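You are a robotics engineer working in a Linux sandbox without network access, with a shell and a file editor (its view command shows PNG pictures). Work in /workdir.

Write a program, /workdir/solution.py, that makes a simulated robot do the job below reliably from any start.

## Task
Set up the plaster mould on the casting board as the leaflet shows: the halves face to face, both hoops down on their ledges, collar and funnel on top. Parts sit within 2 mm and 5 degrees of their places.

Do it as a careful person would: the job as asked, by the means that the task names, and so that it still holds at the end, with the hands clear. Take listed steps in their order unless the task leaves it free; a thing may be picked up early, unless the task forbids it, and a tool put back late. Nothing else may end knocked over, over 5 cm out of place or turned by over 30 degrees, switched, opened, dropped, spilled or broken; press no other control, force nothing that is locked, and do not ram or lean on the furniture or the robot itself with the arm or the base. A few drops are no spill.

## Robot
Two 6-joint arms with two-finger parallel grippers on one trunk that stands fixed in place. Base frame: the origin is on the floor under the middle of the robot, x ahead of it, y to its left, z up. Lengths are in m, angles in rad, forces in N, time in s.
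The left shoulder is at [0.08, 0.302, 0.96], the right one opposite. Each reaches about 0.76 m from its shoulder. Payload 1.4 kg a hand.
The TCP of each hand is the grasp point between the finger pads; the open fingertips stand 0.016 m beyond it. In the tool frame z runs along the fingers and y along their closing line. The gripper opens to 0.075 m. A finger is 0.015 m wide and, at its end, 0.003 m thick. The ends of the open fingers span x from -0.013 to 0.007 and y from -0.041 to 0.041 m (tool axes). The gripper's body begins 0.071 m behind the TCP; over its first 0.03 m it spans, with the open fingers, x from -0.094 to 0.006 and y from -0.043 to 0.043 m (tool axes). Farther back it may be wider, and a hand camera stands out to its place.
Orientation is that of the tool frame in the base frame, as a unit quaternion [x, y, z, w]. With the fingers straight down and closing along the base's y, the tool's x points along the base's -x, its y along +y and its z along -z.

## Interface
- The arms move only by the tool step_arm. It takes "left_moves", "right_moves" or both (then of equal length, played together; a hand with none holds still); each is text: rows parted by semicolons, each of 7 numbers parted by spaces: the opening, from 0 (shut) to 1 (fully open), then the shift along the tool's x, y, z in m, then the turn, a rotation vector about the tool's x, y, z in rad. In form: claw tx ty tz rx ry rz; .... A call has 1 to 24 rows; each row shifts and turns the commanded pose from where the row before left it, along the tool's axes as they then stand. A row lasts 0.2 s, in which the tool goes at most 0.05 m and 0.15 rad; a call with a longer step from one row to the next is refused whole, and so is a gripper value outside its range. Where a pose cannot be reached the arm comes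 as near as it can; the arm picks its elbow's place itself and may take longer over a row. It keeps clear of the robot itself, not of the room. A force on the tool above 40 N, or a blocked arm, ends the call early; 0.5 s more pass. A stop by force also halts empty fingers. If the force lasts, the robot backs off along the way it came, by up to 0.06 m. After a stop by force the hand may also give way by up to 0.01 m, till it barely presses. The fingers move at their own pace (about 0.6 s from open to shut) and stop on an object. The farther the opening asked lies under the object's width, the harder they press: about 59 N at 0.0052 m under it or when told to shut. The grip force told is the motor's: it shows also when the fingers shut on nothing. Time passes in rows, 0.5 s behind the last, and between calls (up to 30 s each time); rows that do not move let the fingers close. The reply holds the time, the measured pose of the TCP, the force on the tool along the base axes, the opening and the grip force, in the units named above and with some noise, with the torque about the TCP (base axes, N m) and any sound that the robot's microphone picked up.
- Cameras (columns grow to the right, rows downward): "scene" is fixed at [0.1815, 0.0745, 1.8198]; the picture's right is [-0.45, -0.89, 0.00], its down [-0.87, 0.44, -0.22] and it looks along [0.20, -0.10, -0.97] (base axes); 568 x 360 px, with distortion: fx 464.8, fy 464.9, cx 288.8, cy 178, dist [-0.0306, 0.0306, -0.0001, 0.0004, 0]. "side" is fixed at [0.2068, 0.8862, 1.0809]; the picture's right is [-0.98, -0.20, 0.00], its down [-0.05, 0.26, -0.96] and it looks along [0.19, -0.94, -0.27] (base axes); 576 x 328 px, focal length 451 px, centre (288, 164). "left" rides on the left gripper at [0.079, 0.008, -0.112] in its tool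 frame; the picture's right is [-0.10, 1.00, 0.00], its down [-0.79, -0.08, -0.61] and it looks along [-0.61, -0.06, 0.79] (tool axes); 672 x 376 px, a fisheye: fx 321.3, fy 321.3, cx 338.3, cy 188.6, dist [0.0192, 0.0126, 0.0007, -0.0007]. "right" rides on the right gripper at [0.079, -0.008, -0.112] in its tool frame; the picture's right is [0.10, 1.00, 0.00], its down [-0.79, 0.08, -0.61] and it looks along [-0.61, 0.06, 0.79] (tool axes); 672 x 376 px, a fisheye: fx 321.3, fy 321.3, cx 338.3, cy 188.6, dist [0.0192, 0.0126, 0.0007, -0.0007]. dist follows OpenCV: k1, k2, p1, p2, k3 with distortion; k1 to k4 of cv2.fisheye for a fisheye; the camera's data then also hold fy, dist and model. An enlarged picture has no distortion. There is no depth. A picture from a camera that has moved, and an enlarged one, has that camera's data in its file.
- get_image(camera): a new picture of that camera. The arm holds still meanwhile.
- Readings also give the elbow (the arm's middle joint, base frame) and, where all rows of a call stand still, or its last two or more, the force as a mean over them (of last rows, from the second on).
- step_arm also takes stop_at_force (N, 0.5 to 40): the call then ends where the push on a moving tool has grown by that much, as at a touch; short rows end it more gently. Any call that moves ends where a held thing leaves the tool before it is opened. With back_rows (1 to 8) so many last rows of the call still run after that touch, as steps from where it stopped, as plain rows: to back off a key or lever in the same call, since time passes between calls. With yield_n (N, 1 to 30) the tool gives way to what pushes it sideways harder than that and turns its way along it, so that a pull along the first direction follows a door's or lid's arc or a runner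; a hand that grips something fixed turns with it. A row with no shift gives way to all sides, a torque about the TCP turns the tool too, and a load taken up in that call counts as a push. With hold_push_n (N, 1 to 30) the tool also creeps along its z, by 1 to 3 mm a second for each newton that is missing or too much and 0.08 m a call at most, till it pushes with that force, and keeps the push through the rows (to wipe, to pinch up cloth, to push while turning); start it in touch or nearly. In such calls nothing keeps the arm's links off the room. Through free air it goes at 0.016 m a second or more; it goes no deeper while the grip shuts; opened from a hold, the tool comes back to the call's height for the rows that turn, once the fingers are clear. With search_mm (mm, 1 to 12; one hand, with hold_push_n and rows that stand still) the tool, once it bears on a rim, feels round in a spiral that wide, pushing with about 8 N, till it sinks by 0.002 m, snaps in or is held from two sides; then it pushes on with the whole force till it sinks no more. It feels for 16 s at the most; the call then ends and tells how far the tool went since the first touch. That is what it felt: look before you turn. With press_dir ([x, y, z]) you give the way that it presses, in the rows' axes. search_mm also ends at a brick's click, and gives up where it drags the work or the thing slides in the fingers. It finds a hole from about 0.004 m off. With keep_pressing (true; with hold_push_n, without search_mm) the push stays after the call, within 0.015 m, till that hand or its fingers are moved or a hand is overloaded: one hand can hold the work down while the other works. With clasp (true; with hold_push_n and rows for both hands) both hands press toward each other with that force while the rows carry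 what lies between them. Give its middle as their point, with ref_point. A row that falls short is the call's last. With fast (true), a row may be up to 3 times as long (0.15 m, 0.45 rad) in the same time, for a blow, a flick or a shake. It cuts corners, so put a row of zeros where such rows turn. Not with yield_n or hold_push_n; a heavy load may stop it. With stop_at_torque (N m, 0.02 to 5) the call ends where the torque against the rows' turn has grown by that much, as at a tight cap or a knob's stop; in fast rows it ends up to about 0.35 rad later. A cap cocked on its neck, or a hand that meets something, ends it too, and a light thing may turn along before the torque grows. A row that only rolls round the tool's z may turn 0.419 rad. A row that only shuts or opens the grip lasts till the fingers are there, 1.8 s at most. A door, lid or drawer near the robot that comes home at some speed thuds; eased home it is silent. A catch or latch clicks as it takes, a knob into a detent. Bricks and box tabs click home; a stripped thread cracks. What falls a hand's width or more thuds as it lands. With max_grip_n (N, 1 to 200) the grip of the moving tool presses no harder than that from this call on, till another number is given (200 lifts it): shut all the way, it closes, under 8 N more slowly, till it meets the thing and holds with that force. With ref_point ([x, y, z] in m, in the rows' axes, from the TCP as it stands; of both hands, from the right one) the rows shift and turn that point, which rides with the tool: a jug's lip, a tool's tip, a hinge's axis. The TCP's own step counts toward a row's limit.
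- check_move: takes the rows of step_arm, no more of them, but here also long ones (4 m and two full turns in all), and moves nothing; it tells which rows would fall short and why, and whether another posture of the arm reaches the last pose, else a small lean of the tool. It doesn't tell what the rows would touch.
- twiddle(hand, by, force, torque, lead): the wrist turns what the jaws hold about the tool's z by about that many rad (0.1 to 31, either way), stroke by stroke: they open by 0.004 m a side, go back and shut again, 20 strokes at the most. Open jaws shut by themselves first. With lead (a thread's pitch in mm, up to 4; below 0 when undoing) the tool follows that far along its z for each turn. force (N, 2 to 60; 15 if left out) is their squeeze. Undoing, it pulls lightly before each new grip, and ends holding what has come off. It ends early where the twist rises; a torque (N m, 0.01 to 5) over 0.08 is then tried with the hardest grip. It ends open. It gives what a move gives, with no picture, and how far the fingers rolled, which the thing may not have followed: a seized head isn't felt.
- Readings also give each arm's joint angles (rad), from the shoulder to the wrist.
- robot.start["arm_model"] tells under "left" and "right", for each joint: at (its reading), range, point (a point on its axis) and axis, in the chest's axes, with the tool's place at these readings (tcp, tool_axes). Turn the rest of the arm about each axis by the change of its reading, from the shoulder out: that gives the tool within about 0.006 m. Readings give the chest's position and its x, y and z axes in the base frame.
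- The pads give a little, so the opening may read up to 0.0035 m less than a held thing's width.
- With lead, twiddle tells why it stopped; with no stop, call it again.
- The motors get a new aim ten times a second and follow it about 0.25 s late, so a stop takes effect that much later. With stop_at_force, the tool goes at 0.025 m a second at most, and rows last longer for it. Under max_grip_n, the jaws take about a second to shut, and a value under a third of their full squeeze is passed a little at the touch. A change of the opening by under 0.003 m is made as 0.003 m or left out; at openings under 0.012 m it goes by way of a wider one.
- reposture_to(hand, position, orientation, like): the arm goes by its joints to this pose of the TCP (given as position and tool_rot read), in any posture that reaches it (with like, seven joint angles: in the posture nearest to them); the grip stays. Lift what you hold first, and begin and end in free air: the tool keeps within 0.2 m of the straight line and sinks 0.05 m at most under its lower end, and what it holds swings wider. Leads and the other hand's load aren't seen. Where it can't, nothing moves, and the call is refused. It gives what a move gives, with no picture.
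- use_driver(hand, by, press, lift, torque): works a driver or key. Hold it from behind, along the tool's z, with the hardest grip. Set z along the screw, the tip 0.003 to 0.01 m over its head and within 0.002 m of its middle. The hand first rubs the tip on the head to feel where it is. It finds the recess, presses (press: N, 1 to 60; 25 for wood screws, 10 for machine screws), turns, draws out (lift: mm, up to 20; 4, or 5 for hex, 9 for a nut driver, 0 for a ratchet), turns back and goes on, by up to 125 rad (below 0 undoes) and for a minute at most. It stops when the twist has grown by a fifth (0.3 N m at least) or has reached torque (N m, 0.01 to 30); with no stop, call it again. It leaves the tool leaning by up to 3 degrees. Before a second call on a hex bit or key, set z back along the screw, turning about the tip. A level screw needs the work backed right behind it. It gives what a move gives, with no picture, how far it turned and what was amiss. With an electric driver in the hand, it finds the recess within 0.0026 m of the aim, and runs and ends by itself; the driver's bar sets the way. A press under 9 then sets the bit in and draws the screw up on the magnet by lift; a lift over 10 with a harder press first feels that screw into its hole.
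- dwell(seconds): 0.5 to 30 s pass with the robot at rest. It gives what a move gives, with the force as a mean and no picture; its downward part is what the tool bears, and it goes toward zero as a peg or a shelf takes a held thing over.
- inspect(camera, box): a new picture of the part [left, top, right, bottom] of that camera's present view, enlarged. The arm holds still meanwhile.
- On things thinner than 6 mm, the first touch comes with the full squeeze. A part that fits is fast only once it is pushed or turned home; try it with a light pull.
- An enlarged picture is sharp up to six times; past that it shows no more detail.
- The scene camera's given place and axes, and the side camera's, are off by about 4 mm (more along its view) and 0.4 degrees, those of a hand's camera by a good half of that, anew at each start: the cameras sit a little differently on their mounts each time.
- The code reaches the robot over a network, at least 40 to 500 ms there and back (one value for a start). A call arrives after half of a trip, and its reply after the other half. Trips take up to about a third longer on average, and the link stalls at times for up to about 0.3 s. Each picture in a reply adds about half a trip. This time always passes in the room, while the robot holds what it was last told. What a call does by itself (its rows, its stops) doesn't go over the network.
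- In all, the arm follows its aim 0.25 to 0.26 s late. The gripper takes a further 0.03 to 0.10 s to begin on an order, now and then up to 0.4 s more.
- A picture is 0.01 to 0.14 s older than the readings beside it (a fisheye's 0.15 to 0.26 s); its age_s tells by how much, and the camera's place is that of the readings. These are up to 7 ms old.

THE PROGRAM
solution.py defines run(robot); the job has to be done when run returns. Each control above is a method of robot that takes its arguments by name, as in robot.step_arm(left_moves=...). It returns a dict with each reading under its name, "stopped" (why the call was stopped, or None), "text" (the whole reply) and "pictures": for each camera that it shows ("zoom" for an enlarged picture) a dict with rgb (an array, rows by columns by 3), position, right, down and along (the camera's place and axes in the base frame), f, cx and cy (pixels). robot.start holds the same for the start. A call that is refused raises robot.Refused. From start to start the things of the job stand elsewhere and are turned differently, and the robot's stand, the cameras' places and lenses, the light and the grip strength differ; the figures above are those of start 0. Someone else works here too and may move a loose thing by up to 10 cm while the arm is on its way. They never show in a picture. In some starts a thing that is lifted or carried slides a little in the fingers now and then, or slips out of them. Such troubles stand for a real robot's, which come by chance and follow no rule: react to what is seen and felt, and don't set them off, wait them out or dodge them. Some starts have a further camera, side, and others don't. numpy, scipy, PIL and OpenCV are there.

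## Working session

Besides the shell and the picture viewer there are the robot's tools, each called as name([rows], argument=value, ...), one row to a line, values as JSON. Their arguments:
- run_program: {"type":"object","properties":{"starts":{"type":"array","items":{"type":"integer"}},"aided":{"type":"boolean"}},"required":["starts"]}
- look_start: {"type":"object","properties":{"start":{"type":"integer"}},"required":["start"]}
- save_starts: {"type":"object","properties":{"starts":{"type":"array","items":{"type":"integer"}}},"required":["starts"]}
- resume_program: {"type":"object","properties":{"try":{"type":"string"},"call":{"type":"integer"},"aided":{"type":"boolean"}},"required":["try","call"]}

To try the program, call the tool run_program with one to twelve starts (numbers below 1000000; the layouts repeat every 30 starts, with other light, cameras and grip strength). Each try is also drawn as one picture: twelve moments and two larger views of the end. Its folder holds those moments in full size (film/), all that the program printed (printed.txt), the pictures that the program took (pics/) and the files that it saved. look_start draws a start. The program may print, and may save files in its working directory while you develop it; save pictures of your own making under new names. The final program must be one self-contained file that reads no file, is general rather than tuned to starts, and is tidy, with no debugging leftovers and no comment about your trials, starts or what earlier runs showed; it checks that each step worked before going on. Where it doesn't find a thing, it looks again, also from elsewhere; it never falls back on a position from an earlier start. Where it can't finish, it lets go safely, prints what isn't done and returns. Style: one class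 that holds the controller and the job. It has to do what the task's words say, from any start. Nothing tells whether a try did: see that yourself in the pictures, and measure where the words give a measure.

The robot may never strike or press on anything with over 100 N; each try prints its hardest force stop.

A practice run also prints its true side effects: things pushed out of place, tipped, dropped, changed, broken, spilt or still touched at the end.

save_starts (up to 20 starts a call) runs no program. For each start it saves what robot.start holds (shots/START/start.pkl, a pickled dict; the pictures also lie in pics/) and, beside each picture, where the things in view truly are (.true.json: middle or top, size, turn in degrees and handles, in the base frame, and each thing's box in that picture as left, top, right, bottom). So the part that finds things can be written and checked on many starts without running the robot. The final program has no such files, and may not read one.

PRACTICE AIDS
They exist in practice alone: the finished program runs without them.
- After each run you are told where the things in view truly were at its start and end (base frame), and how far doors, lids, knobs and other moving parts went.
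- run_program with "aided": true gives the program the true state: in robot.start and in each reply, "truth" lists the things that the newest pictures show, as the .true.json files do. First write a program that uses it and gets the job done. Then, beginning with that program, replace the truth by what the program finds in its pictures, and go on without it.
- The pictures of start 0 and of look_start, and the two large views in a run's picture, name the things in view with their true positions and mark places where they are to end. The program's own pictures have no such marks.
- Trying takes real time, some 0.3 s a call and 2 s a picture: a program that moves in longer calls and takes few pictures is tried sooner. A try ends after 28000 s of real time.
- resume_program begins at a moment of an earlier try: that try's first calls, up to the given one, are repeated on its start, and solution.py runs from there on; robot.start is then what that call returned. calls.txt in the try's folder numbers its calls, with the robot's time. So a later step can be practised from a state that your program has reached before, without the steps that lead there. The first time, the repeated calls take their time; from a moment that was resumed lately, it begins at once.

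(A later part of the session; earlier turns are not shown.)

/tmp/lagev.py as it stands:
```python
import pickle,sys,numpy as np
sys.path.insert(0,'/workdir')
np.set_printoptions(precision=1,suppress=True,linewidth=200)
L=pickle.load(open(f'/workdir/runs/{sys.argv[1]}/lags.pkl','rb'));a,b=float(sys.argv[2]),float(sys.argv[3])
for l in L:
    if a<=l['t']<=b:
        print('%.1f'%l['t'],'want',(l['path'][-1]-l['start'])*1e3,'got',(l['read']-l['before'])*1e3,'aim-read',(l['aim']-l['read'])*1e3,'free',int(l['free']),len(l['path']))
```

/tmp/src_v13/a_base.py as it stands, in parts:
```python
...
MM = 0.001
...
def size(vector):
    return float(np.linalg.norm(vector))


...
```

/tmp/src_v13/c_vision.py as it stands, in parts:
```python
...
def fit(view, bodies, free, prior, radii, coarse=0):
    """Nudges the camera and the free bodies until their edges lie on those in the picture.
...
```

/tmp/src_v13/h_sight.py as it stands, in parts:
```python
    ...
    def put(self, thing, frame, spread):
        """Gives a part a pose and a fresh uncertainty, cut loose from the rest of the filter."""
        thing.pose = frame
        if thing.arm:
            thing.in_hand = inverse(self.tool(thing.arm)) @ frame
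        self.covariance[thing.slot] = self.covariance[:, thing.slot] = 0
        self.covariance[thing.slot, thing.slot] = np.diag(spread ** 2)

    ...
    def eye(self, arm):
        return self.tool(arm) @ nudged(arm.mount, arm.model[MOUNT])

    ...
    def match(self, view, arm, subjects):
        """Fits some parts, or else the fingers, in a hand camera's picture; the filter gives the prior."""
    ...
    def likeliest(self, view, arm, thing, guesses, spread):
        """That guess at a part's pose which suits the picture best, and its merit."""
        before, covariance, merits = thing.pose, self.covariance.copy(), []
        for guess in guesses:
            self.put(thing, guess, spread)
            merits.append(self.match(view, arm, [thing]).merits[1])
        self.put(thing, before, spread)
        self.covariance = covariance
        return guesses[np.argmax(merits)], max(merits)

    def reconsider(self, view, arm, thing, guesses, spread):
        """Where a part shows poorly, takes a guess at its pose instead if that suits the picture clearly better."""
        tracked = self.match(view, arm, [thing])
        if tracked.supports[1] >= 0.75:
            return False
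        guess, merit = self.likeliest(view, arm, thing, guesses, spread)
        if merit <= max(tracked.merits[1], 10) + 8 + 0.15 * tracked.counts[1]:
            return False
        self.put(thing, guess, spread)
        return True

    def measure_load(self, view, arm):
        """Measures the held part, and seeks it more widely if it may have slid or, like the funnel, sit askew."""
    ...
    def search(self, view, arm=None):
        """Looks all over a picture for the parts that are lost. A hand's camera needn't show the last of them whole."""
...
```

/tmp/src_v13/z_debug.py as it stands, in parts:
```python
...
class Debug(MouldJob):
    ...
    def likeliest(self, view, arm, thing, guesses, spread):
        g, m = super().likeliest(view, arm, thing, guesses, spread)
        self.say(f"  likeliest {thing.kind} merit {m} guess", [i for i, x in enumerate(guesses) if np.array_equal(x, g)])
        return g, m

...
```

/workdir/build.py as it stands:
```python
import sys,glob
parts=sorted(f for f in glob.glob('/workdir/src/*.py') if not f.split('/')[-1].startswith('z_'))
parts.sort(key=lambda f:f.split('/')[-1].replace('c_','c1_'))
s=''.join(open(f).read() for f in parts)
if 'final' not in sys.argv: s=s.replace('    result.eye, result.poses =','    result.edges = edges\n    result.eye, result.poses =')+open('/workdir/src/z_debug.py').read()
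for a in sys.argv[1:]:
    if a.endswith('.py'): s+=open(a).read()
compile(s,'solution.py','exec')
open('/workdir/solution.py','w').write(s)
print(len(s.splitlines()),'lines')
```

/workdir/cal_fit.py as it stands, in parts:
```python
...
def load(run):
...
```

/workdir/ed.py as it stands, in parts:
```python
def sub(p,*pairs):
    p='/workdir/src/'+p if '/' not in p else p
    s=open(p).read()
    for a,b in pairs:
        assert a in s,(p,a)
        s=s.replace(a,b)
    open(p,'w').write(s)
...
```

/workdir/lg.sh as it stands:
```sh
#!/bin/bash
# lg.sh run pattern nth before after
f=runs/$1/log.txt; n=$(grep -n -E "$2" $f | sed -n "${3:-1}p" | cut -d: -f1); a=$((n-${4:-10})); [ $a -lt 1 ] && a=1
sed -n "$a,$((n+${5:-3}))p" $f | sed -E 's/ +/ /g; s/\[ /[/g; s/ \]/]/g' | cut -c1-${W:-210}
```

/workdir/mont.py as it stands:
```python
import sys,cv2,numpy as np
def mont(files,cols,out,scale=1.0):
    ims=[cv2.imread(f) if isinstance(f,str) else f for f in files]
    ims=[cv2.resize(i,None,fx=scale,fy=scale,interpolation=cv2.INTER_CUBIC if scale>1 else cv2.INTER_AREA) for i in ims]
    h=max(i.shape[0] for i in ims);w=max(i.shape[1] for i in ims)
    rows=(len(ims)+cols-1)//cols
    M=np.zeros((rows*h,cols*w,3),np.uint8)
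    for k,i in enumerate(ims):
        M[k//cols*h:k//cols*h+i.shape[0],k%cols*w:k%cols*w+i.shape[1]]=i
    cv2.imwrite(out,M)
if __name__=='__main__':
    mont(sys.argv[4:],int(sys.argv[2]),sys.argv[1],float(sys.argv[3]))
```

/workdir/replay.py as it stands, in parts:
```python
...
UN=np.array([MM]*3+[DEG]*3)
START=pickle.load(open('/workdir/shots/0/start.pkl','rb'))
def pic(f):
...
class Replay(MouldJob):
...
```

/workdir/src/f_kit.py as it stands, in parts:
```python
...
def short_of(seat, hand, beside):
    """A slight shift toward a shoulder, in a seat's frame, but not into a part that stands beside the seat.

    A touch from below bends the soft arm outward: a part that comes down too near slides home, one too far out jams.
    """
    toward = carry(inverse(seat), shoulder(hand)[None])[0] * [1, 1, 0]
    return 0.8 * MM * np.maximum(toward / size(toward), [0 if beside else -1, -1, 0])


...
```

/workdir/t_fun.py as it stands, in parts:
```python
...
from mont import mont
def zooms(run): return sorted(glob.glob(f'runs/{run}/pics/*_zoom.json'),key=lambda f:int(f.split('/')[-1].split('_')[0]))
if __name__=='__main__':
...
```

View /tmp/m.png

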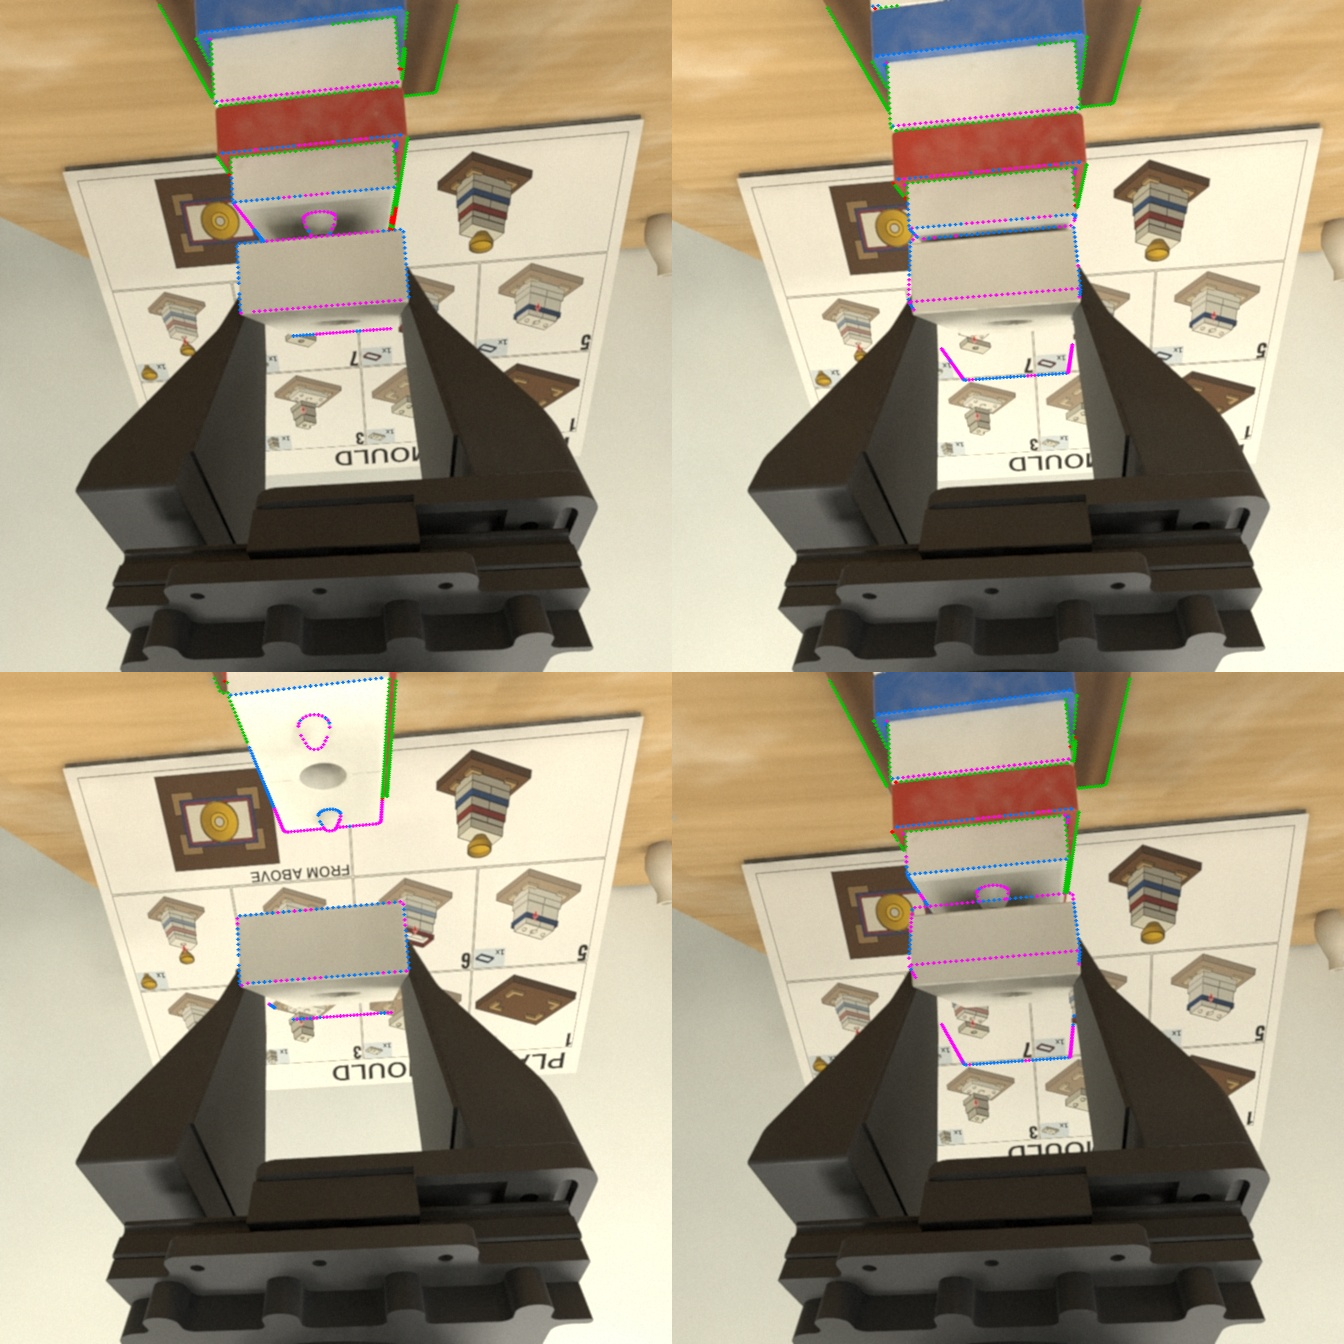

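```bash
cd /workdir; grep -n "merits\|supports" src/c_vision.py; cat > /tmp/slides.py <<'EOF'
import glob,re,os,sys
sys.path.insert(0,'/workdir')
from replay import *
cases=[]
for f in sorted(glob.glob('runs/0[456]*/log.txt')):
    run=f.split('/')[1]
    for l in open(f):
        m=re.search(r'look#(\d+).* (\w+)\*:(\d+)/([\d.]+).*slid \[([^\]]*)\]',l)
        if m:
            v=np.array(m.group(5).split(),float)
            if (abs(v[4])>4 or size(v[:3])>4) and os.path.exists(f'runs/{run}/s{int(m.group(1)):03d}.pkz') and os.path.exists(f'runs/{run}/pics'): cases.append((run,int(m.group(1)),m.group(2),v))
print(len(cases))
for run,n,kind,v in cases:
    try:
        j=Replay(run,n)
    except Exception as e:
        print(run,n,'ERR',e);continue
    out=[]
    orig=j.reconsider
    def spy(view,arm,thing,guesses,spread):
        t=j.match(view,arm,[thing]); r=orig(view,arm,thing,guesses,spread)
        a=j.match(view,arm,[thing])
        out.append(f'tracked {t.counts[1]}/{t.supports[1]:.2f}/{t.merits[1]} -> '+(f'{a.counts[1]}/{a.supports[1]:.2f}/{a.merits[1]}' if r else 'kept'))
        return r
    j.reconsider=spy
    try: j.measure_load(j.view,j.arm) if (setattr(j.view,'pose',j.eye(j.arm)) or 1) else 0
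    except Exception as e: out.append(repr(e))
    print(run,n,kind,v[[0,2,4]],*out,flush=True)
EOF
timeout 560 python3 /tmp/slides.py
```

```text
304:    result.supports = np.array([share_found(edges.found[own], weights[own], pushes[own]) for own in owned])
305:    result.merits = np.array([2 * edges.found[own].sum() for own in owned]) - result.counts
62
040_start126 13 foot [-1.87  3.64  0.26] tracked 154/0.89/126 -> kept
040_start129 13 foot [ 0.75  6.22 -3.38] tracked 212/0.07/-162 -> 260/0.92/226
040_start129 23 half [1.76 4.2  0.45] tracked 141/0.57/25 -> 188/0.93/168
040_start130 66 collar [ 1.97  5.76 -1.59] tracked 83/0.08/-41 -> 172/0.96/164
040_start132 93 funnel [2.45 4.59 1.74] tracked 145/0.05/-123 -> 136/0.98/136
041_start128 39 half [-1.21  4.38 -2.31] tracked 212/0.54/36 -> 345/0.96/327
041_start128 69 collar [ 3.6   9.48 -3.55] tracked 93/0.29/-37 -> 172/0.96/164
047_start137 26 half [-1.85  6.7  -3.24] tracked 200/0.31/-68 -> 351/0.97/335
047_start137 34 half [-3.09  5.45 -4.25] tracked 222/0.36/-56 -> 316/0.93/276
048_start138 104 collar [14.02  0.06 17.35] tracked 42/0.60/12 -> 58/0.91/54
049_start146 43 half [2.91 4.23 0.71] tracked 104/0.47/0 -> 163/0.93/147
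049_start147 27 half [4.36 2.52 2.7 ] tracked 137/0.56/31 -> 195/0.93/175
049_start147 54 half [ 2.73 10.03  5.48] tracked 86/0.55/16 -> 81/0.86/63
049_start147 88 collar [ 1.18  6.1  -2.45] tracked 89/0.09/-51 -> 170/0.96/162
049_start148 36 half [4.89 3.83 2.22] tracked 209/0.95/195 -> kept
049_start152 15 foot [-0.17  5.2  -2.96] tracked 220/0.57/34 -> 247/0.91/211
049_start153 41 half [4.7  2.85 2.52] tracked 149/0.39/7 -> 216/0.96/206
049_start154 40 half [17.94 13.34  0.02] tracked 193/0.20/-99 -> 370/0.93/328
049_start156 13 foot [-2.43  3.1   0.46] tracked 140/0.84/102 -> kept
049_start156 47 blue [ 0.87  3.96 -1.56] tracked 448/0.63/158 -> 452/0.95/414
050_start151 99 collar [ 1.38  4.72 -0.64] tracked 91/0.30/-35 -> 170/0.95/160
052_start159 69 funnel [-0.23  8.6  -3.47] tracked 149/0.03/-127 -> 166/0.96/160
052_start160 78 red [-0.23  5.34 -1.96] tracked 424/0.53/78 -> 479/0.98/469
052_start168 15 foot [-3.22  3.17  0.26] tracked 224/0.87/172 -> kept
053_start170 32 half [-0.39  4.96 -2.35] tracked 154/0.22/-8 -> 189/0.96/179
053_start170 48 red [ 0.53  4.02 -1.81] tracked 391/0.71/167 -> 402/0.95/366
054_start174 26 half [2.61 5.34 0.43] tracked 135/0.48/3 -> 204/0.95/188
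054_start176 16 foot [ 1.28  4.13 -0.63] tracked 190/0.28/-82 -> 249/0.93/219
054_start178 41 half [ 1.19  6.22 -0.88] tracked 349/0.96/329 -> kept
054_start181 47 half [2.   3.97 0.46] tracked 36/0.11/-24 -> 53/0.89/47
054_start182 15 foot [ 0.09  4.25 -1.61] tracked 214/0.66/74 -> 242/0.91/206
054_start182 47 half [-1.87  4.22 -2.56] tracked 245/0.48/57 -> 337/0.96/317
054_start182 72 collar [2.26 3.55 4.34] tracked 123/0.59/25 -> 165/0.95/153
055_start185 16 foot [2.78 2.4  4.17] tracked 177/0.72/83 -> 266/0.95/244
055_start185 40 half [ 5.92 -0.09  4.02] tracked 168/0.07/-42 -> 276/0.92/240
055_start185 88 collar [2.47 1.78 4.52] tracked 95/0.74/51 -> 107/0.85/81
055_start188 51 half [2.29 5.2  0.78] tracked 158/0.12/-46 -> 320/0.93/284
055_start188 61 blue [ 0.9   3.96 -1.7 ] tracked 434/0.60/126 -> 457/0.95/413
055_start190 15 foot [-0.06  4.63 -2.67] tracked 252/0.93/224 -> kept
055_start190 32 half [3.03 5.46 0.91] tracked 155/0.16/-17 -> 212/0.95/198
055_start192 16 foot [ 0.99  5.74 -1.64] tracked 187/0.03/-143 -> 255/0.93/225
059_start211 41 half [ 1.55  4.12 -1.57] tracked 152/0.10/-50 -> 309/0.95/281
060_start211 19 half [ 0.83  3.96 -2.05] tracked 222/0.71/100 -> 300/0.93/268
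060_start211 62 collar [ 1.44  3.86 -1.26] tracked 141/0.03/-93 -> 179/0.98/177
062_start258 14 foot [ 0.92  2.2  -4.84] tracked 280/0.89/222 -> kept
062_start258 39 half [6.47 2.52 1.96] tracked 305/0.92/265 -> kept
064_start228 43 half [-14.36  17.41 -20.57] tracked 9/0.74/9 -> 20/0.87/20
064_start228 44 half [ 14.04 -17.29  20.13] tracked 100/0.45/-6 -> 117/0.91/103
065_start221 57 red [ -0.22   5.99 -12.5 ] tracked 422/0.37/78 -> 464/0.98/448
065_start221 82 funnel [ 1.16  4.28 -1.32] tracked 154/0.96/148 -> kept
065_start223 26 foot [-2.43  3.59 -7.98] tracked 194/0.45/30 -> 172/0.91/146
065_start223 87 collar [ 0.18  2.88 -5.24] tracked 100/0.52/14 -> 167/0.95/157
065_start232 30 foot [ 0.62  1.95 -4.02] tracked 168/0.59/34 -> 277/0.90/227
065_start232 60 foot [-0.23  2.97 -4.05] tracked 187/0.21/-73 -> 275/0.95/253
065_start232 67 foot [ 1.22  1.72 -4.66] tracked 162/0.54/16 -> 249/0.91/211
065_start232 127 half [5.27 2.07 0.83] tracked 120/0.26/12 -> 127/0.94/119
065_start232 175 collar [ -7.81  -5.51 -15.7 ] tracked 58/0.71/30 -> 95/0.76/55
065_start232 176 collar [ 5.44  4.02 11.82] tracked 76/0.64/26 -> 84/0.86/66
065_start232 178 collar [ -7.94  -4.48 -17.76] tracked 54/0.65/20 -> 86/0.70/40
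065_start232 179 collar [ 8.05  3.75 22.1 ] tracked 78/0.66/30 -> 76/0.85/60
065_start236 34 half [4.59 1.3  3.41] tracked 194/0.48/28 -> 254/0.89/206
065_start236 50 half [-0.48  4.77 -2.92] tracked 97/0.52/7 -> 163/0.93/147
```

```bash
cd /workdir; cat > /tmp/e3.py <<'EOF'
from ed import sub
sub('f_kit.py',("return 0.8 * MM * np.maximum(","return MM * np.maximum("),('"""A slight shift toward a shoulder,','"""A millimetre\'s shift toward a shoulder,'))
sub('h_sight.py',('''suits the picture best, and its merit."""
        before, covariance, merits = thing.pose, self.covariance.copy(), []
        for guess in guesses:
            self.put(thing, guess, spread)
            merits.append(self.match(view, arm, [thing]).merits[1])
        self.put(thing, before, spread)
        self.covariance = covariance
        return guesses[np.argmax(merits)], max(merits)
''','''suits the picture best, and its fit."""
        before, covariance, fits = thing.pose, self.covariance.copy(), []
        for guess in guesses:
            self.put(thing, guess, spread)
            fits.append((guess, self.match(view, arm, [thing])))
        self.put(thing, before, spread)
        self.covariance = covariance
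        return max(fits, key=lambda pair: pair[1].merits[1])
'''),('''        guess, merit = self.likeliest(view, arm, thing, guesses, spread)
        if merit <= max(tracked.merits[1], 10) + 8 + 0.15 * tracked.counts[1]:
            return False
        self.put(thing, guess, spread)
        return True
''','''        guess, found = self.likeliest(view, arm, thing, guesses, spread)
        better = (found.merits[1] > max(tracked.merits[1], 20) + 8 + 0.15 * tracked.counts[1]
                  and found.supports[1] > min(tracked.supports[1] + 0.2, 0.8))
        if better:
            self.put(thing, guess, spread)
        return better
'''))
sub('z_debug.py',("merit {m} guess","merit {m.merits[1]} support {m.supports[1]:.2f} guess"))
EOF
PYTHONPATH=. python3 /tmp/e3.py; python3 build.py; timeout 560 python3 /tmp/slides.py | grep -E "kept|ERR|Error|232"; grep -l "lies otherwise" runs/*/log.txt
```

```text
2151 lines
040_start126 13 foot [-1.87  3.64  0.26] tracked 154/0.89/126 -> kept
049_start148 36 half [4.89 3.83 2.22] tracked 209/0.95/195 -> kept
049_start156 13 foot [-2.43  3.1   0.46] tracked 140/0.84/102 -> kept
052_start168 15 foot [-3.22  3.17  0.26] tracked 224/0.87/172 -> kept
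054_start178 41 half [ 1.19  6.22 -0.88] tracked 349/0.96/329 -> kept
055_start190 15 foot [-0.06  4.63 -2.67] tracked 252/0.93/224 -> kept
062_start258 14 foot [ 0.92  2.2  -4.84] tracked 280/0.89/222 -> kept
062_start258 39 half [6.47 2.52 1.96] tracked 305/0.92/265 -> kept
064_start228 43 half [-14.36  17.41 -20.57] tracked 9/0.74/9 -> kept
065_start221 82 funnel [ 1.16  4.28 -1.32] tracked 154/0.96/148 -> kept
065_start232 30 foot [ 0.62  1.95 -4.02] tracked 168/0.59/34 -> 277/0.90/227
065_start232 60 foot [-0.23  2.97 -4.05] tracked 187/0.21/-73 -> 275/0.95/253
065_start232 67 foot [ 1.22  1.72 -4.66] tracked 162/0.54/16 -> 249/0.91/211
065_start232 127 half [5.27 2.07 0.83] tracked 120/0.26/12 -> 127/0.94/119
065_start232 175 collar [ -7.81  -5.51 -15.7 ] tracked 58/0.71/30 -> kept
065_start232 176 collar [ 5.44  4.02 11.82] tracked 76/0.64/26 -> 84/0.86/66
065_start232 178 collar [ -7.94  -4.48 -17.76] tracked 54/0.65/20 -> kept
065_start232 179 collar [ 8.05  3.75 22.1 ] tracked 78/0.66/30 -> 76/0.85/60
runs/060_start211/log.txt
```

```bash
cd /workdir; W=200 ./lg.sh 060_start211 "lies otherwise" 1 4 0; grep -l "lies otherwise" runs/*/printed.txt; cat t_prop.py
```

```text
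[278.8] SEATED half
[278.8] PLAN half left cost 27.9 lean 17 width 52 grip [-15.83 0. 39.66] spot (array([0.39, 0.26]), -75) 2.7s
[287.7] look#23 1.3s tool [-0.4 0.37 -0.27 0.03 0.1 0.11] doubt 0.8 board:128/0.84 foot:57/0.93 half:255/0.14 half:236/0.98 blue:394/0.99 red:67/0.88 collar:35/0.89
[287.7] likeliest half merit 218 guess [6]
[287.7] TROUBLE the half lies otherwise than it seemed 
runs/060_start211/printed.txt
from replay import *
def propped(form, frame, ang):
    middle = carry(frame, form.middle[None])[0]
    frames = pose(middle, Rotation.from_rotvec(circle(0, 0, ang * DEG, 0, 8)).as_matrix()) @ pose(-middle) @ frame
    return shifted(frames, np.outer(TABLE - carry(frames, form.corners)[..., 2].min(1), UP))
run,kind=sys.argv[1:3]
for n in sys.argv[3:]:
  for ang in (10,15):
    j=Replay(run,int(n));j.fallen={kind};a=j.arm;v=j.look(a)
    th=[t for t in j.things if t.kind==kind and not t.mounted and t.pose is not None][0];P=th.pose.copy();s0=th.support;t0=time.time()
    g=propped(th.shape,th.pose,ang)
    ok=j.reconsider(v,a,th,g,in_air(3*MM,4*DEG))
    if ok: j.measure(v,a,[th])
    print(n,ang,'before %.2f'%s0,ok,'after %.2f'%th.support,gap(P,th.pose)/UN,'low %.1f'%((carry(th.pose,th.shape.corners)[:,2].min()-TABLE)/MM),'%.1fs'%(time.time()-t0))
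```

```bash
cd /workdir; for r in runs/0[3-6]*; do s=${r##*start}; [ $((s % 30)) -eq 22 ] && echo $r $(grep -c Trouble $r/printed.txt) $(tail -1 $r/printed.txt) "|" $(grep Trouble $r/printed.txt | cut -d: -f2 | sort | uniq -c | tr '\n' ' '); done; python3 - <<'EOF'
import pickle
L=pickle.load(open('layouts.pkl','rb'))
print(sorted(((round(t['centre'][0],3),round(t['centre'][1],3),s) for s in range(30) for t in L[s] if t['name']=='casting board'),reverse=True)[:8])
EOF
```

```text
runs/030_start82 2 The mould is set up. | 2 the blue caught on its way down.
runs/033_start112 5 The mould is set up. | 3 the blue caught on its way down. 1 the half caught on its way down. 1 the right arm stopped short
runs/042_start142 4 The mould is set up. | 3 the blue caught on its way down. 1 the half isn't where it was.
runs/054_start172 1 The mould is set up. | 1 the half caught on its way down.
runs/057_start202 1 The mould is set up. | 1 the foot isn't where it was.
runs/061_start262 2 The mould is set up. | 1 the foot caught on its way down. 1 the foot couldn't be lined up.
runs/065_start232 13 The mould is set up. | 1 the collar caught on its way down. 1 the collar couldn't be lined up. 3 the foot caught on its way down. 4 the half caught on its way down. 3 the left arm can't reach that far. 1 the red caught on its way down.
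[(0.651, 0.073, 22), (0.606, 0.141, 18), (0.589, -0.026, 5), (0.563, 0.16, 13), (0.548, 0.007, 4), (0.534, 0.084, 26), (0.521, -0.079, 28), (0.498, 0.066, 8)]
```

```bash
cd /workdir; python3 /tmp/lagev.py 065_start232 672 690; W=200 ./lg.sh 065_start232 "half caught" 2 12 0; echo;  python3 /tmp/lagev.py 065_start232 712 725; echo; python3 /tmp/lagev.py 063_start228 293 306
```

```text
672.2 want [  6.6 -38.7  90.8 -52.    8.6   1.8] got [  7.5 -35.7  83.9 -47.4   6.4   2.2] aim-read [  5.2 -32.4   6.3 -12.9   8.3   7.4] free 1 3
673.7 want [  6.3 -25.6  73.8 -47.8   6.7   3. ] got [  7.4 -27.6  74.5 -45.3   4.    0.6] aim-read [  3.6 -29.4   2.1 -11.8   8.2   8.7] free 1 3
675.2 want [  2.3 -11.2  48.6 -37.5   5.5   4.6] got [  2.2 -10.5  41.8 -30.8   1.2   0.7] aim-read [  4.3 -30.6   6.6 -14.5   9.3   9.8] free 1 3
676.6 want [  2.6  -6.3  41.9 -35.3   6.3   5.5] got [  2.2  -5.5  33.2 -28.8   3.    8.5] aim-read [  4.4 -30.7   8.1 -14.7   8.9   5.9] free 1 3
678.1 want [  1.8   0.2  31.2 -29.6   4.4  -2.1] got [  2.   -0.2  21.2 -24.2   5.3  -3.1] aim-read [  4.1 -11.9   9.3 -14.3   6.6  -7.7] free 1 3
681.0 want [ 0.   7.   0.   0.   0.  -4.3] got [ 0.2  8.7 -2.   4.3  3.5 -1.4] aim-read [-0.2  5.8 -5.8  0.3 -0.1 -9.3] free 1 2
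683.7 want [ -0.8  -2.3  20.8 -23.4  -3.2   1.2] got [ -4.5  -1.3  10.2 -28.2  -4.2   7.9] aim-read [ -5.7 -32.9  15.1  -7.   -7.3   2.2] free 0 1
685.1 want [ 0.3  4.6 16.3 -7.   0.  -5.2] got [  1.7   7.2   5.3 -15.5   1.1  -7.2] aim-read [-1.7  3.9 14.8 -2.8 -1.  -7. ] free 0 3
687.9 want [-0.8 -2.  10.6  9.   0.3  1.2] got [-1.6 -2.8  1.9 -0.2  1.4  4.4] aim-read [ -5.4 -30.7   9.1  17.4  -1.4   6.6] free 1 1
688.9 want [-0.6 -0.6  8.8  9.3 -0.5 -1.9] got [-0.4 -2.9  3.4  1.9 -0.1 -2. ] aim-read [ -5.3 -29.    7.5  16.6   0.1  -8.3] free 1 1
690.0 want [-0.5  2.2  5.4  7.7 -0.4 -0.8] got [ 0.2  3.9 -2.5  1.5  0.2 -0.7] aim-read [-5.6  5.6  9.3 16.1 -0.2 -8. ] free 1 1
[670.8] settle 5.2 -> 0.9 in 3 [-0.17 0.25 2.19 0.17 -0.12 0.08]
[678.1] lower 40->10 (-0.6 -0.4 -0.1) (0.8 0.8 -0.6) (-0.1 0.5 -1.2) (-0.8 1.1 -2.0) (-1.6 0.8 -3.6) [0.12 0.28 -0.03] j3 1.00
[679.3] look#111 1.1s tool [-0.07 -0.21 0.41 -0.02 -0.02 -0.01] doubt 0.5 half*:21/0.87 half:136/0.85 slid [0.07 -0. 0. 0.01 0.03 0.01]
[681.0] settle 2.4 -> 0.6 in 1 [-0.13 -0.42 0.55 -0.27 -0.17 -0.13]
[682.1] look#112 1.2s tool [-0.18 -0.34 -0.4 0. 0.04 -0.05] doubt 0.5 half:166/0.91 slid [-0. -0. 0. -0. -0. -0.]
[685.1] lower 10->2 (-3.7 2.4 -4.3) (-4.5 1.9 -4.7) [0.38 0.92 0.] j3 1.02
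[686.3] likeliest half merit 2 guess [4]
[686.3] look#113 1.3s tool [-0.05 -0.16 -0.12 -0. 0.01 -0.02] doubt 0.6 half:156/0.90 slid [-0. -0. 0. -0. -0. -0.]
[690.0] settle 5.4 -> 4.0 in 3 [-3.17 1.87 -3.94 0.33 0.71 0.01]
[691.2] likeliest half merit 1 guess [4]
[691.2] look#114 1.5s tool [0.13 -0.02 0.43 -0.02 -0.05 0.01] doubt 0.5 half:134/0.84 slid [0. 0. -0. 0. 0. 0.]
[694.9] settle 4.3 -> 4.2 in 3 [-3.25 1.97 -4.1 0.46 0.76 -0.1]
[694.9] TROUBLE the half caught on its way down 

713.2 want [ 0.   0.   0.   7.1  0.  -7.9] got [ 0.   0.3 -2.  14.6  1.4 -7.8] aim-read [ -0.  -12.5  -5.8   7.7  -1.4  -8.3] free 1 1
714.2 want [ 0.   0.   0.  -4.9  0.   0. ] got [ 0.5  0.4 -1.2 -7.3  0.5  0.3] aim-read [ -0.5 -12.7  -6.6 -10.4  -0.5  -0.3] free 1 1
715.3 want [0.  0.  0.  2.7 0.  0. ] got [ 1.1 -0.4 -0.1  9.7  1.4  1.3] aim-read [  0.6 -11.8  -7.7   7.5  -1.4  -1.3] free 1 1
718.0 want [ 0.   0.   0.  -5.7  0.   0. ] got [ 0.   0.4 -1.4 -7.7  0.7 -0.3] aim-read [ -0.  -12.6  -6.4 -10.1  -0.7   0.3] free 1 1
719.1 want [0.  0.  0.  3.3 0.  2.6] got [-0.7 -0.2  0.2  9.4 -0.5  2.2] aim-read [  0.7 -12.   -7.9   7.7   0.5   8.3] free 1 1
720.2 want [ 0.   0.   0.  -5.6  0.   0. ] got [-0.6 -0.1 -0.2 -4.4 -0.3 -0.6] aim-read [  0.6 -12.1  -7.5 -11.8   0.3   0.6] free 1 1
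723.1 want [  0.    1.6  18.  -24.1  -0.3   1.7] got [  0.1   1.1  12.1 -36.    1.1   0.9] aim-read [-0.1  9.1 12.7  1.1 -1.1  8.7] free 0 2
724.6 want [ 0.5  7.6 11.8  0.5 -0.7  1.3] got [ -0.8   0.7   6.4 -14.9  -0.8   0.7] aim-read [ 0.8 14.8 11.3 15.  -8.4  7.9] free 0 3

293.8 want [ -5.4  -3.4  40.3 -32.7  -8.3  -8.1] got [ -6.4  -3.5  25.8 -21.4  -7.6 -13.3] aim-read [ -4.  -25.4   8.8 -10.6  -7.2  -1.8] free 1 3
295.4 want [ -1.2  -1.1  40.5 -34.   -1.8   2.5] got [ -0.3  -5.3  43.8 -41.8  -1.5   7.6] aim-read [ -4.9 -22.6  -1.5   0.4  -7.1   2.3] free 1 3
298.6 want [  0.    4.3   0.    9.4   0.  -10.7] got [ 2.9  2.1  3.6  1.2 -0.  -6.6] aim-read [ -0.4   4.9 -10.2   9.2   0.   -7.6] free 1 2
299.8 want [ 0.   0.   0.   0.   5.9 14.6] got [ -0.8   5.3 -11.8  11.6   1.6  10.8] aim-read [ 0.8 -7.  -3.4 -4.2 10.2  7.8] free 1 1
301.0 want [ 0.   0.   0.   0.   3.1 -3. ] got [ -1.   -1.2  -0.2   4.8   3.5 -10.6] aim-read [-0.7 -9.9 -6.3 -0.1  7.2 -1.3] free 1 1
304.2 want [ -1.5   3.4  16.2 -21.5  -6.1   0.3] got [ -1.9   0.8   9.3 -20.9  -5.1   0.9] aim-read [-5.3  6.4  8.2 -5.6 -9.2 -0.9] free 0 2
305.8 want [ -0.7   5.7  19.2 -15.6  -2.1  -0.1] got [ -0.9   0.4  17.8 -21.5  -3.9  -0.3] aim-read [-4.4  8.9  1.8  1.7 -5.3  0.3] free 0 3
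```

```bash
cd /workdir/runs/065_start232; python3 ../../mont.py /tmp/m.png 2 1.0 o110.jpg o112.jpg; W=200 ../../lg.sh 2>/dev/null; grep -E "look#(109|110|115|116|117|118|119|120) |picked" log.txt | sed -E 's/ +/ /g' | cut -c1-210 | sed -n 6,24p
```

```text
[ 431.9] picked width 57.7 force 31.4 in-hand off [-2.14 -0.09 -0.8 0.08 -0.58 -0.03]
[ 486.2] picked width 45.9 force 29.8 in-hand off [ 0.01 -0.22 0.21 -0.03 -0.04 -0.22]
[ 606.0] picked width 41.5 force 31.8 in-hand off [-0.44 0.11 -0.84 -0.04 -0.21 0.07]
[ 657.7] look#109 1.3s tool [ 0.27 0.43 -0.04 0.04 -0. 0.1 ] doubt 0.5 board:110/0.92 foot:23/0.56 half*:154/0.97 half:150/0.91 funnel:29/0.89 slid [-0.53 -0.37 0.07 0.28 -0.54 -0.26]
[ 657.7] picked width 45.6 force 32.1 in-hand off [-2.43 -0.37 1.08 0.28 -0.62 -0.26]
[ 666.7] look#110 1.1s tool [-0.15 -0.4 -0.41 0.01 0.01 0.02] doubt 0.6 half*:63/0.93 half:81/0.80 slid [ 0.12 -0. 0.08 0.01 0.06 0. ]
[ 699.1] look#115 1.2s tool [-0.1 0.56 -0.74 0.07 0.1 0.04] doubt 0.7 half*:98/0.91 half:73/0.77 slid [ 0.02 -0.02 0.01 0.02 0.04 -0. ]
[ 702.1] look#116 1.2s tool [ 0.26 0.1 0.79 -0.03 -0.1 0.05] doubt 0.7 half*:75/0.92 half:61/0.66 slid [ 0.02 -0. -0.07 0.01 0.04 0. ]
[ 711.6] look#117 1.2s tool [ 0.08 -0.57 -0.01 -0.07 -0.05 -0.04] doubt 0.6 half:149/0.88 slid [-0. -0. 0. -0. -0. -0.]
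[ 716.5] look#118 1.2s tool [ 0.14 0.15 0.15 -0.01 -0.03 0.03] doubt 0.6 half*:15/0.82 half:146/0.87 slid [ 0.04 -0. 0. 0. 0.03 0. ]
[ 721.4] look#119 1.2s tool [-0.01 -0.09 0.06 -0.01 -0. -0.01] doubt 0.6 half*:16/0.83 half:151/0.89 slid [ 0.02 -0. -0.02 0. 0.02 0. ]
[ 728.7] look#120 1.2s tool [0.13 0.2 0.06 0.02 0. 0.02] doubt 1.0 half*:90/0.81 half:30/0.87 slid [-1. 0.02 0.09 -0.02 -2.31 0.01]
[ 809.2] picked width 45.9 force 30.9 in-hand off [ 0.55 -0.21 -0.74 0.07 -0.17 -0.29]
[ 868.1] picked width 58.0 force 31.2 in-hand off [ 4.69 -0.29 -0.18 0.43 0.66 -0.29]
[ 943.2] picked width 52.1 force 31.1 in-hand off [-2.28 -0.18 0.34 0.35 -0.69 -0.25]
[1020.7] picked width 45.6 force 30.2 in-hand off [ 0.27 0.19 1.08 -0.46 -0.07 -0.14]
[1074.2] picked width 45.6 force 30.5 in-hand off [ 0.36 -0.02 1.03 -0.14 0.12 0.15]
[1178.4] picked width 51.2 force 30.7 in-hand off [-0.16 -0.31 0.19 0.16 0.51 -0.17]
```

View /tmp/m.png

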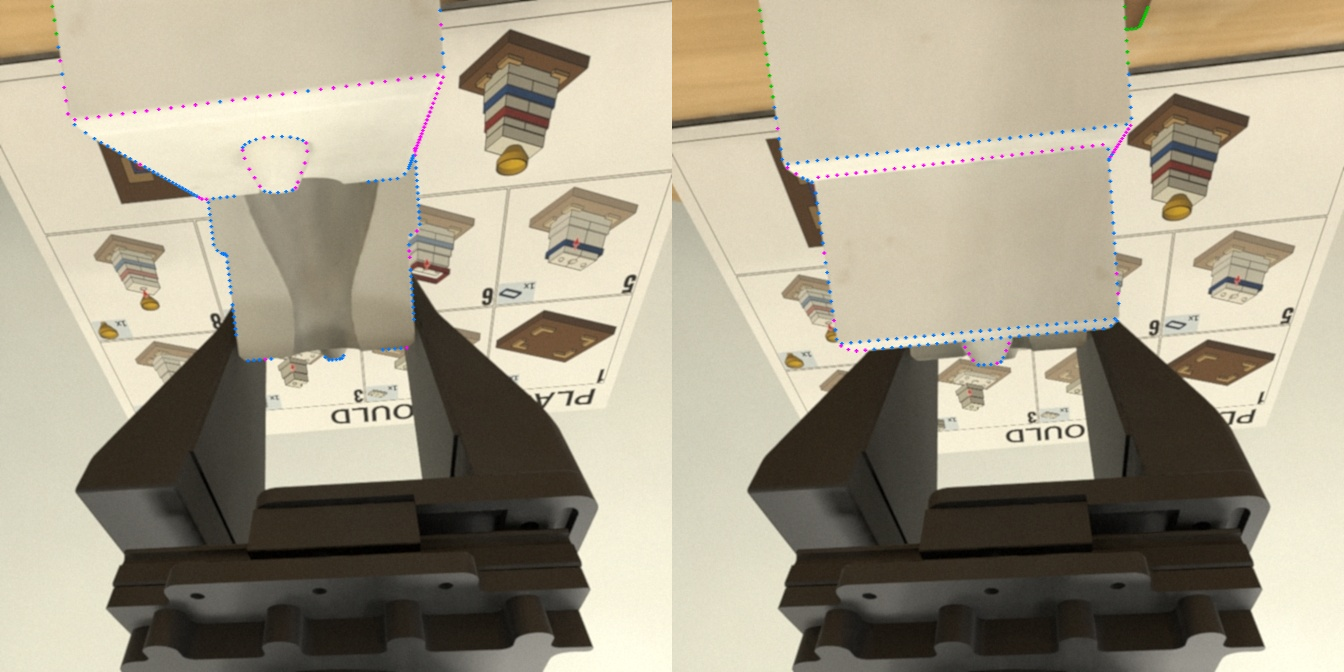

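```bash
cd /workdir; python3 build.py final; python3 tidy.py; md5sum solution.py; cp solution.py /tmp/solution_final_c.py; rm -rf /tmp/src_v14; cp -r src /tmp/src_v14
```

```text
1984 lines
long lines [] trailing ws []
classes ['MouldJob']
unused top ['run'] dups []
unused methods ['__init__']
[(1961, 'print(f"Trouble: {trouble}.")'), (1980, 'print("Not set up: " + ", ".join(self.un')]
93d1abb15d2a7177b3f34721f09cfcd6  solution.py
```

run_program(starts=[292])

```text
start 292: the program ran to its end; ended at 706 s after 498 calls; force stops 0; side effects: none; picture: runs/066_start292/film.png
truly, at the start (base frame, m): casting board middle [0.651, 0.073, 0.763], turned 5.0 degrees; plaster mould foot middle [0.475, 0.128, 0.763], turned -176.0 degrees; plaster mould half middle [0.464, 0.041, 0.793], turned -155.0 degrees; plaster mould half middle [0.623, -0.109, 0.793], turned -64.0 degrees; blue mould hoop middle [0.494, 0.296, 0.757], turned 156.0 degrees; red mould hoop middle [0.691, 0.268, 0.757], turned -142.0 degrees; plaster mould collar middle [0.524, -0.161, 0.76], turned 21.0 degrees; yellow funnel middle [0.484, -0.064, 0.781], turned -75.0 degrees; funnel holder middle [0.484, -0.064, 0.76], turned -75.0 degrees
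truly, at the end (base frame, m): casting board middle [0.651, 0.073, 0.763], turned 5.0 degrees; plaster mould foot middle [0.65, 0.074, 0.783], turned -176.0 degrees; plaster mould half middle [0.626, 0.072, 0.833], turned -176.0 degrees; plaster mould half middle [0.674, 0.075, 0.833], turned 4.0 degrees; blue mould hoop middle [0.65, 0.074, 0.815], turned -176.0 degrees; red mould hoop middle [0.65, 0.073, 0.849], turned -176.0 degrees; plaster mould collar middle [0.65, 0.073, 0.88], turned 4.0 degrees; yellow funnel middle [0.65, 0.073, 0.9], turned -53.0 degrees
Trouble: the red caught on its way down.
Trouble: the red caught on its way down.
Trouble: the red caught on its way down.
The mould is set up.
```

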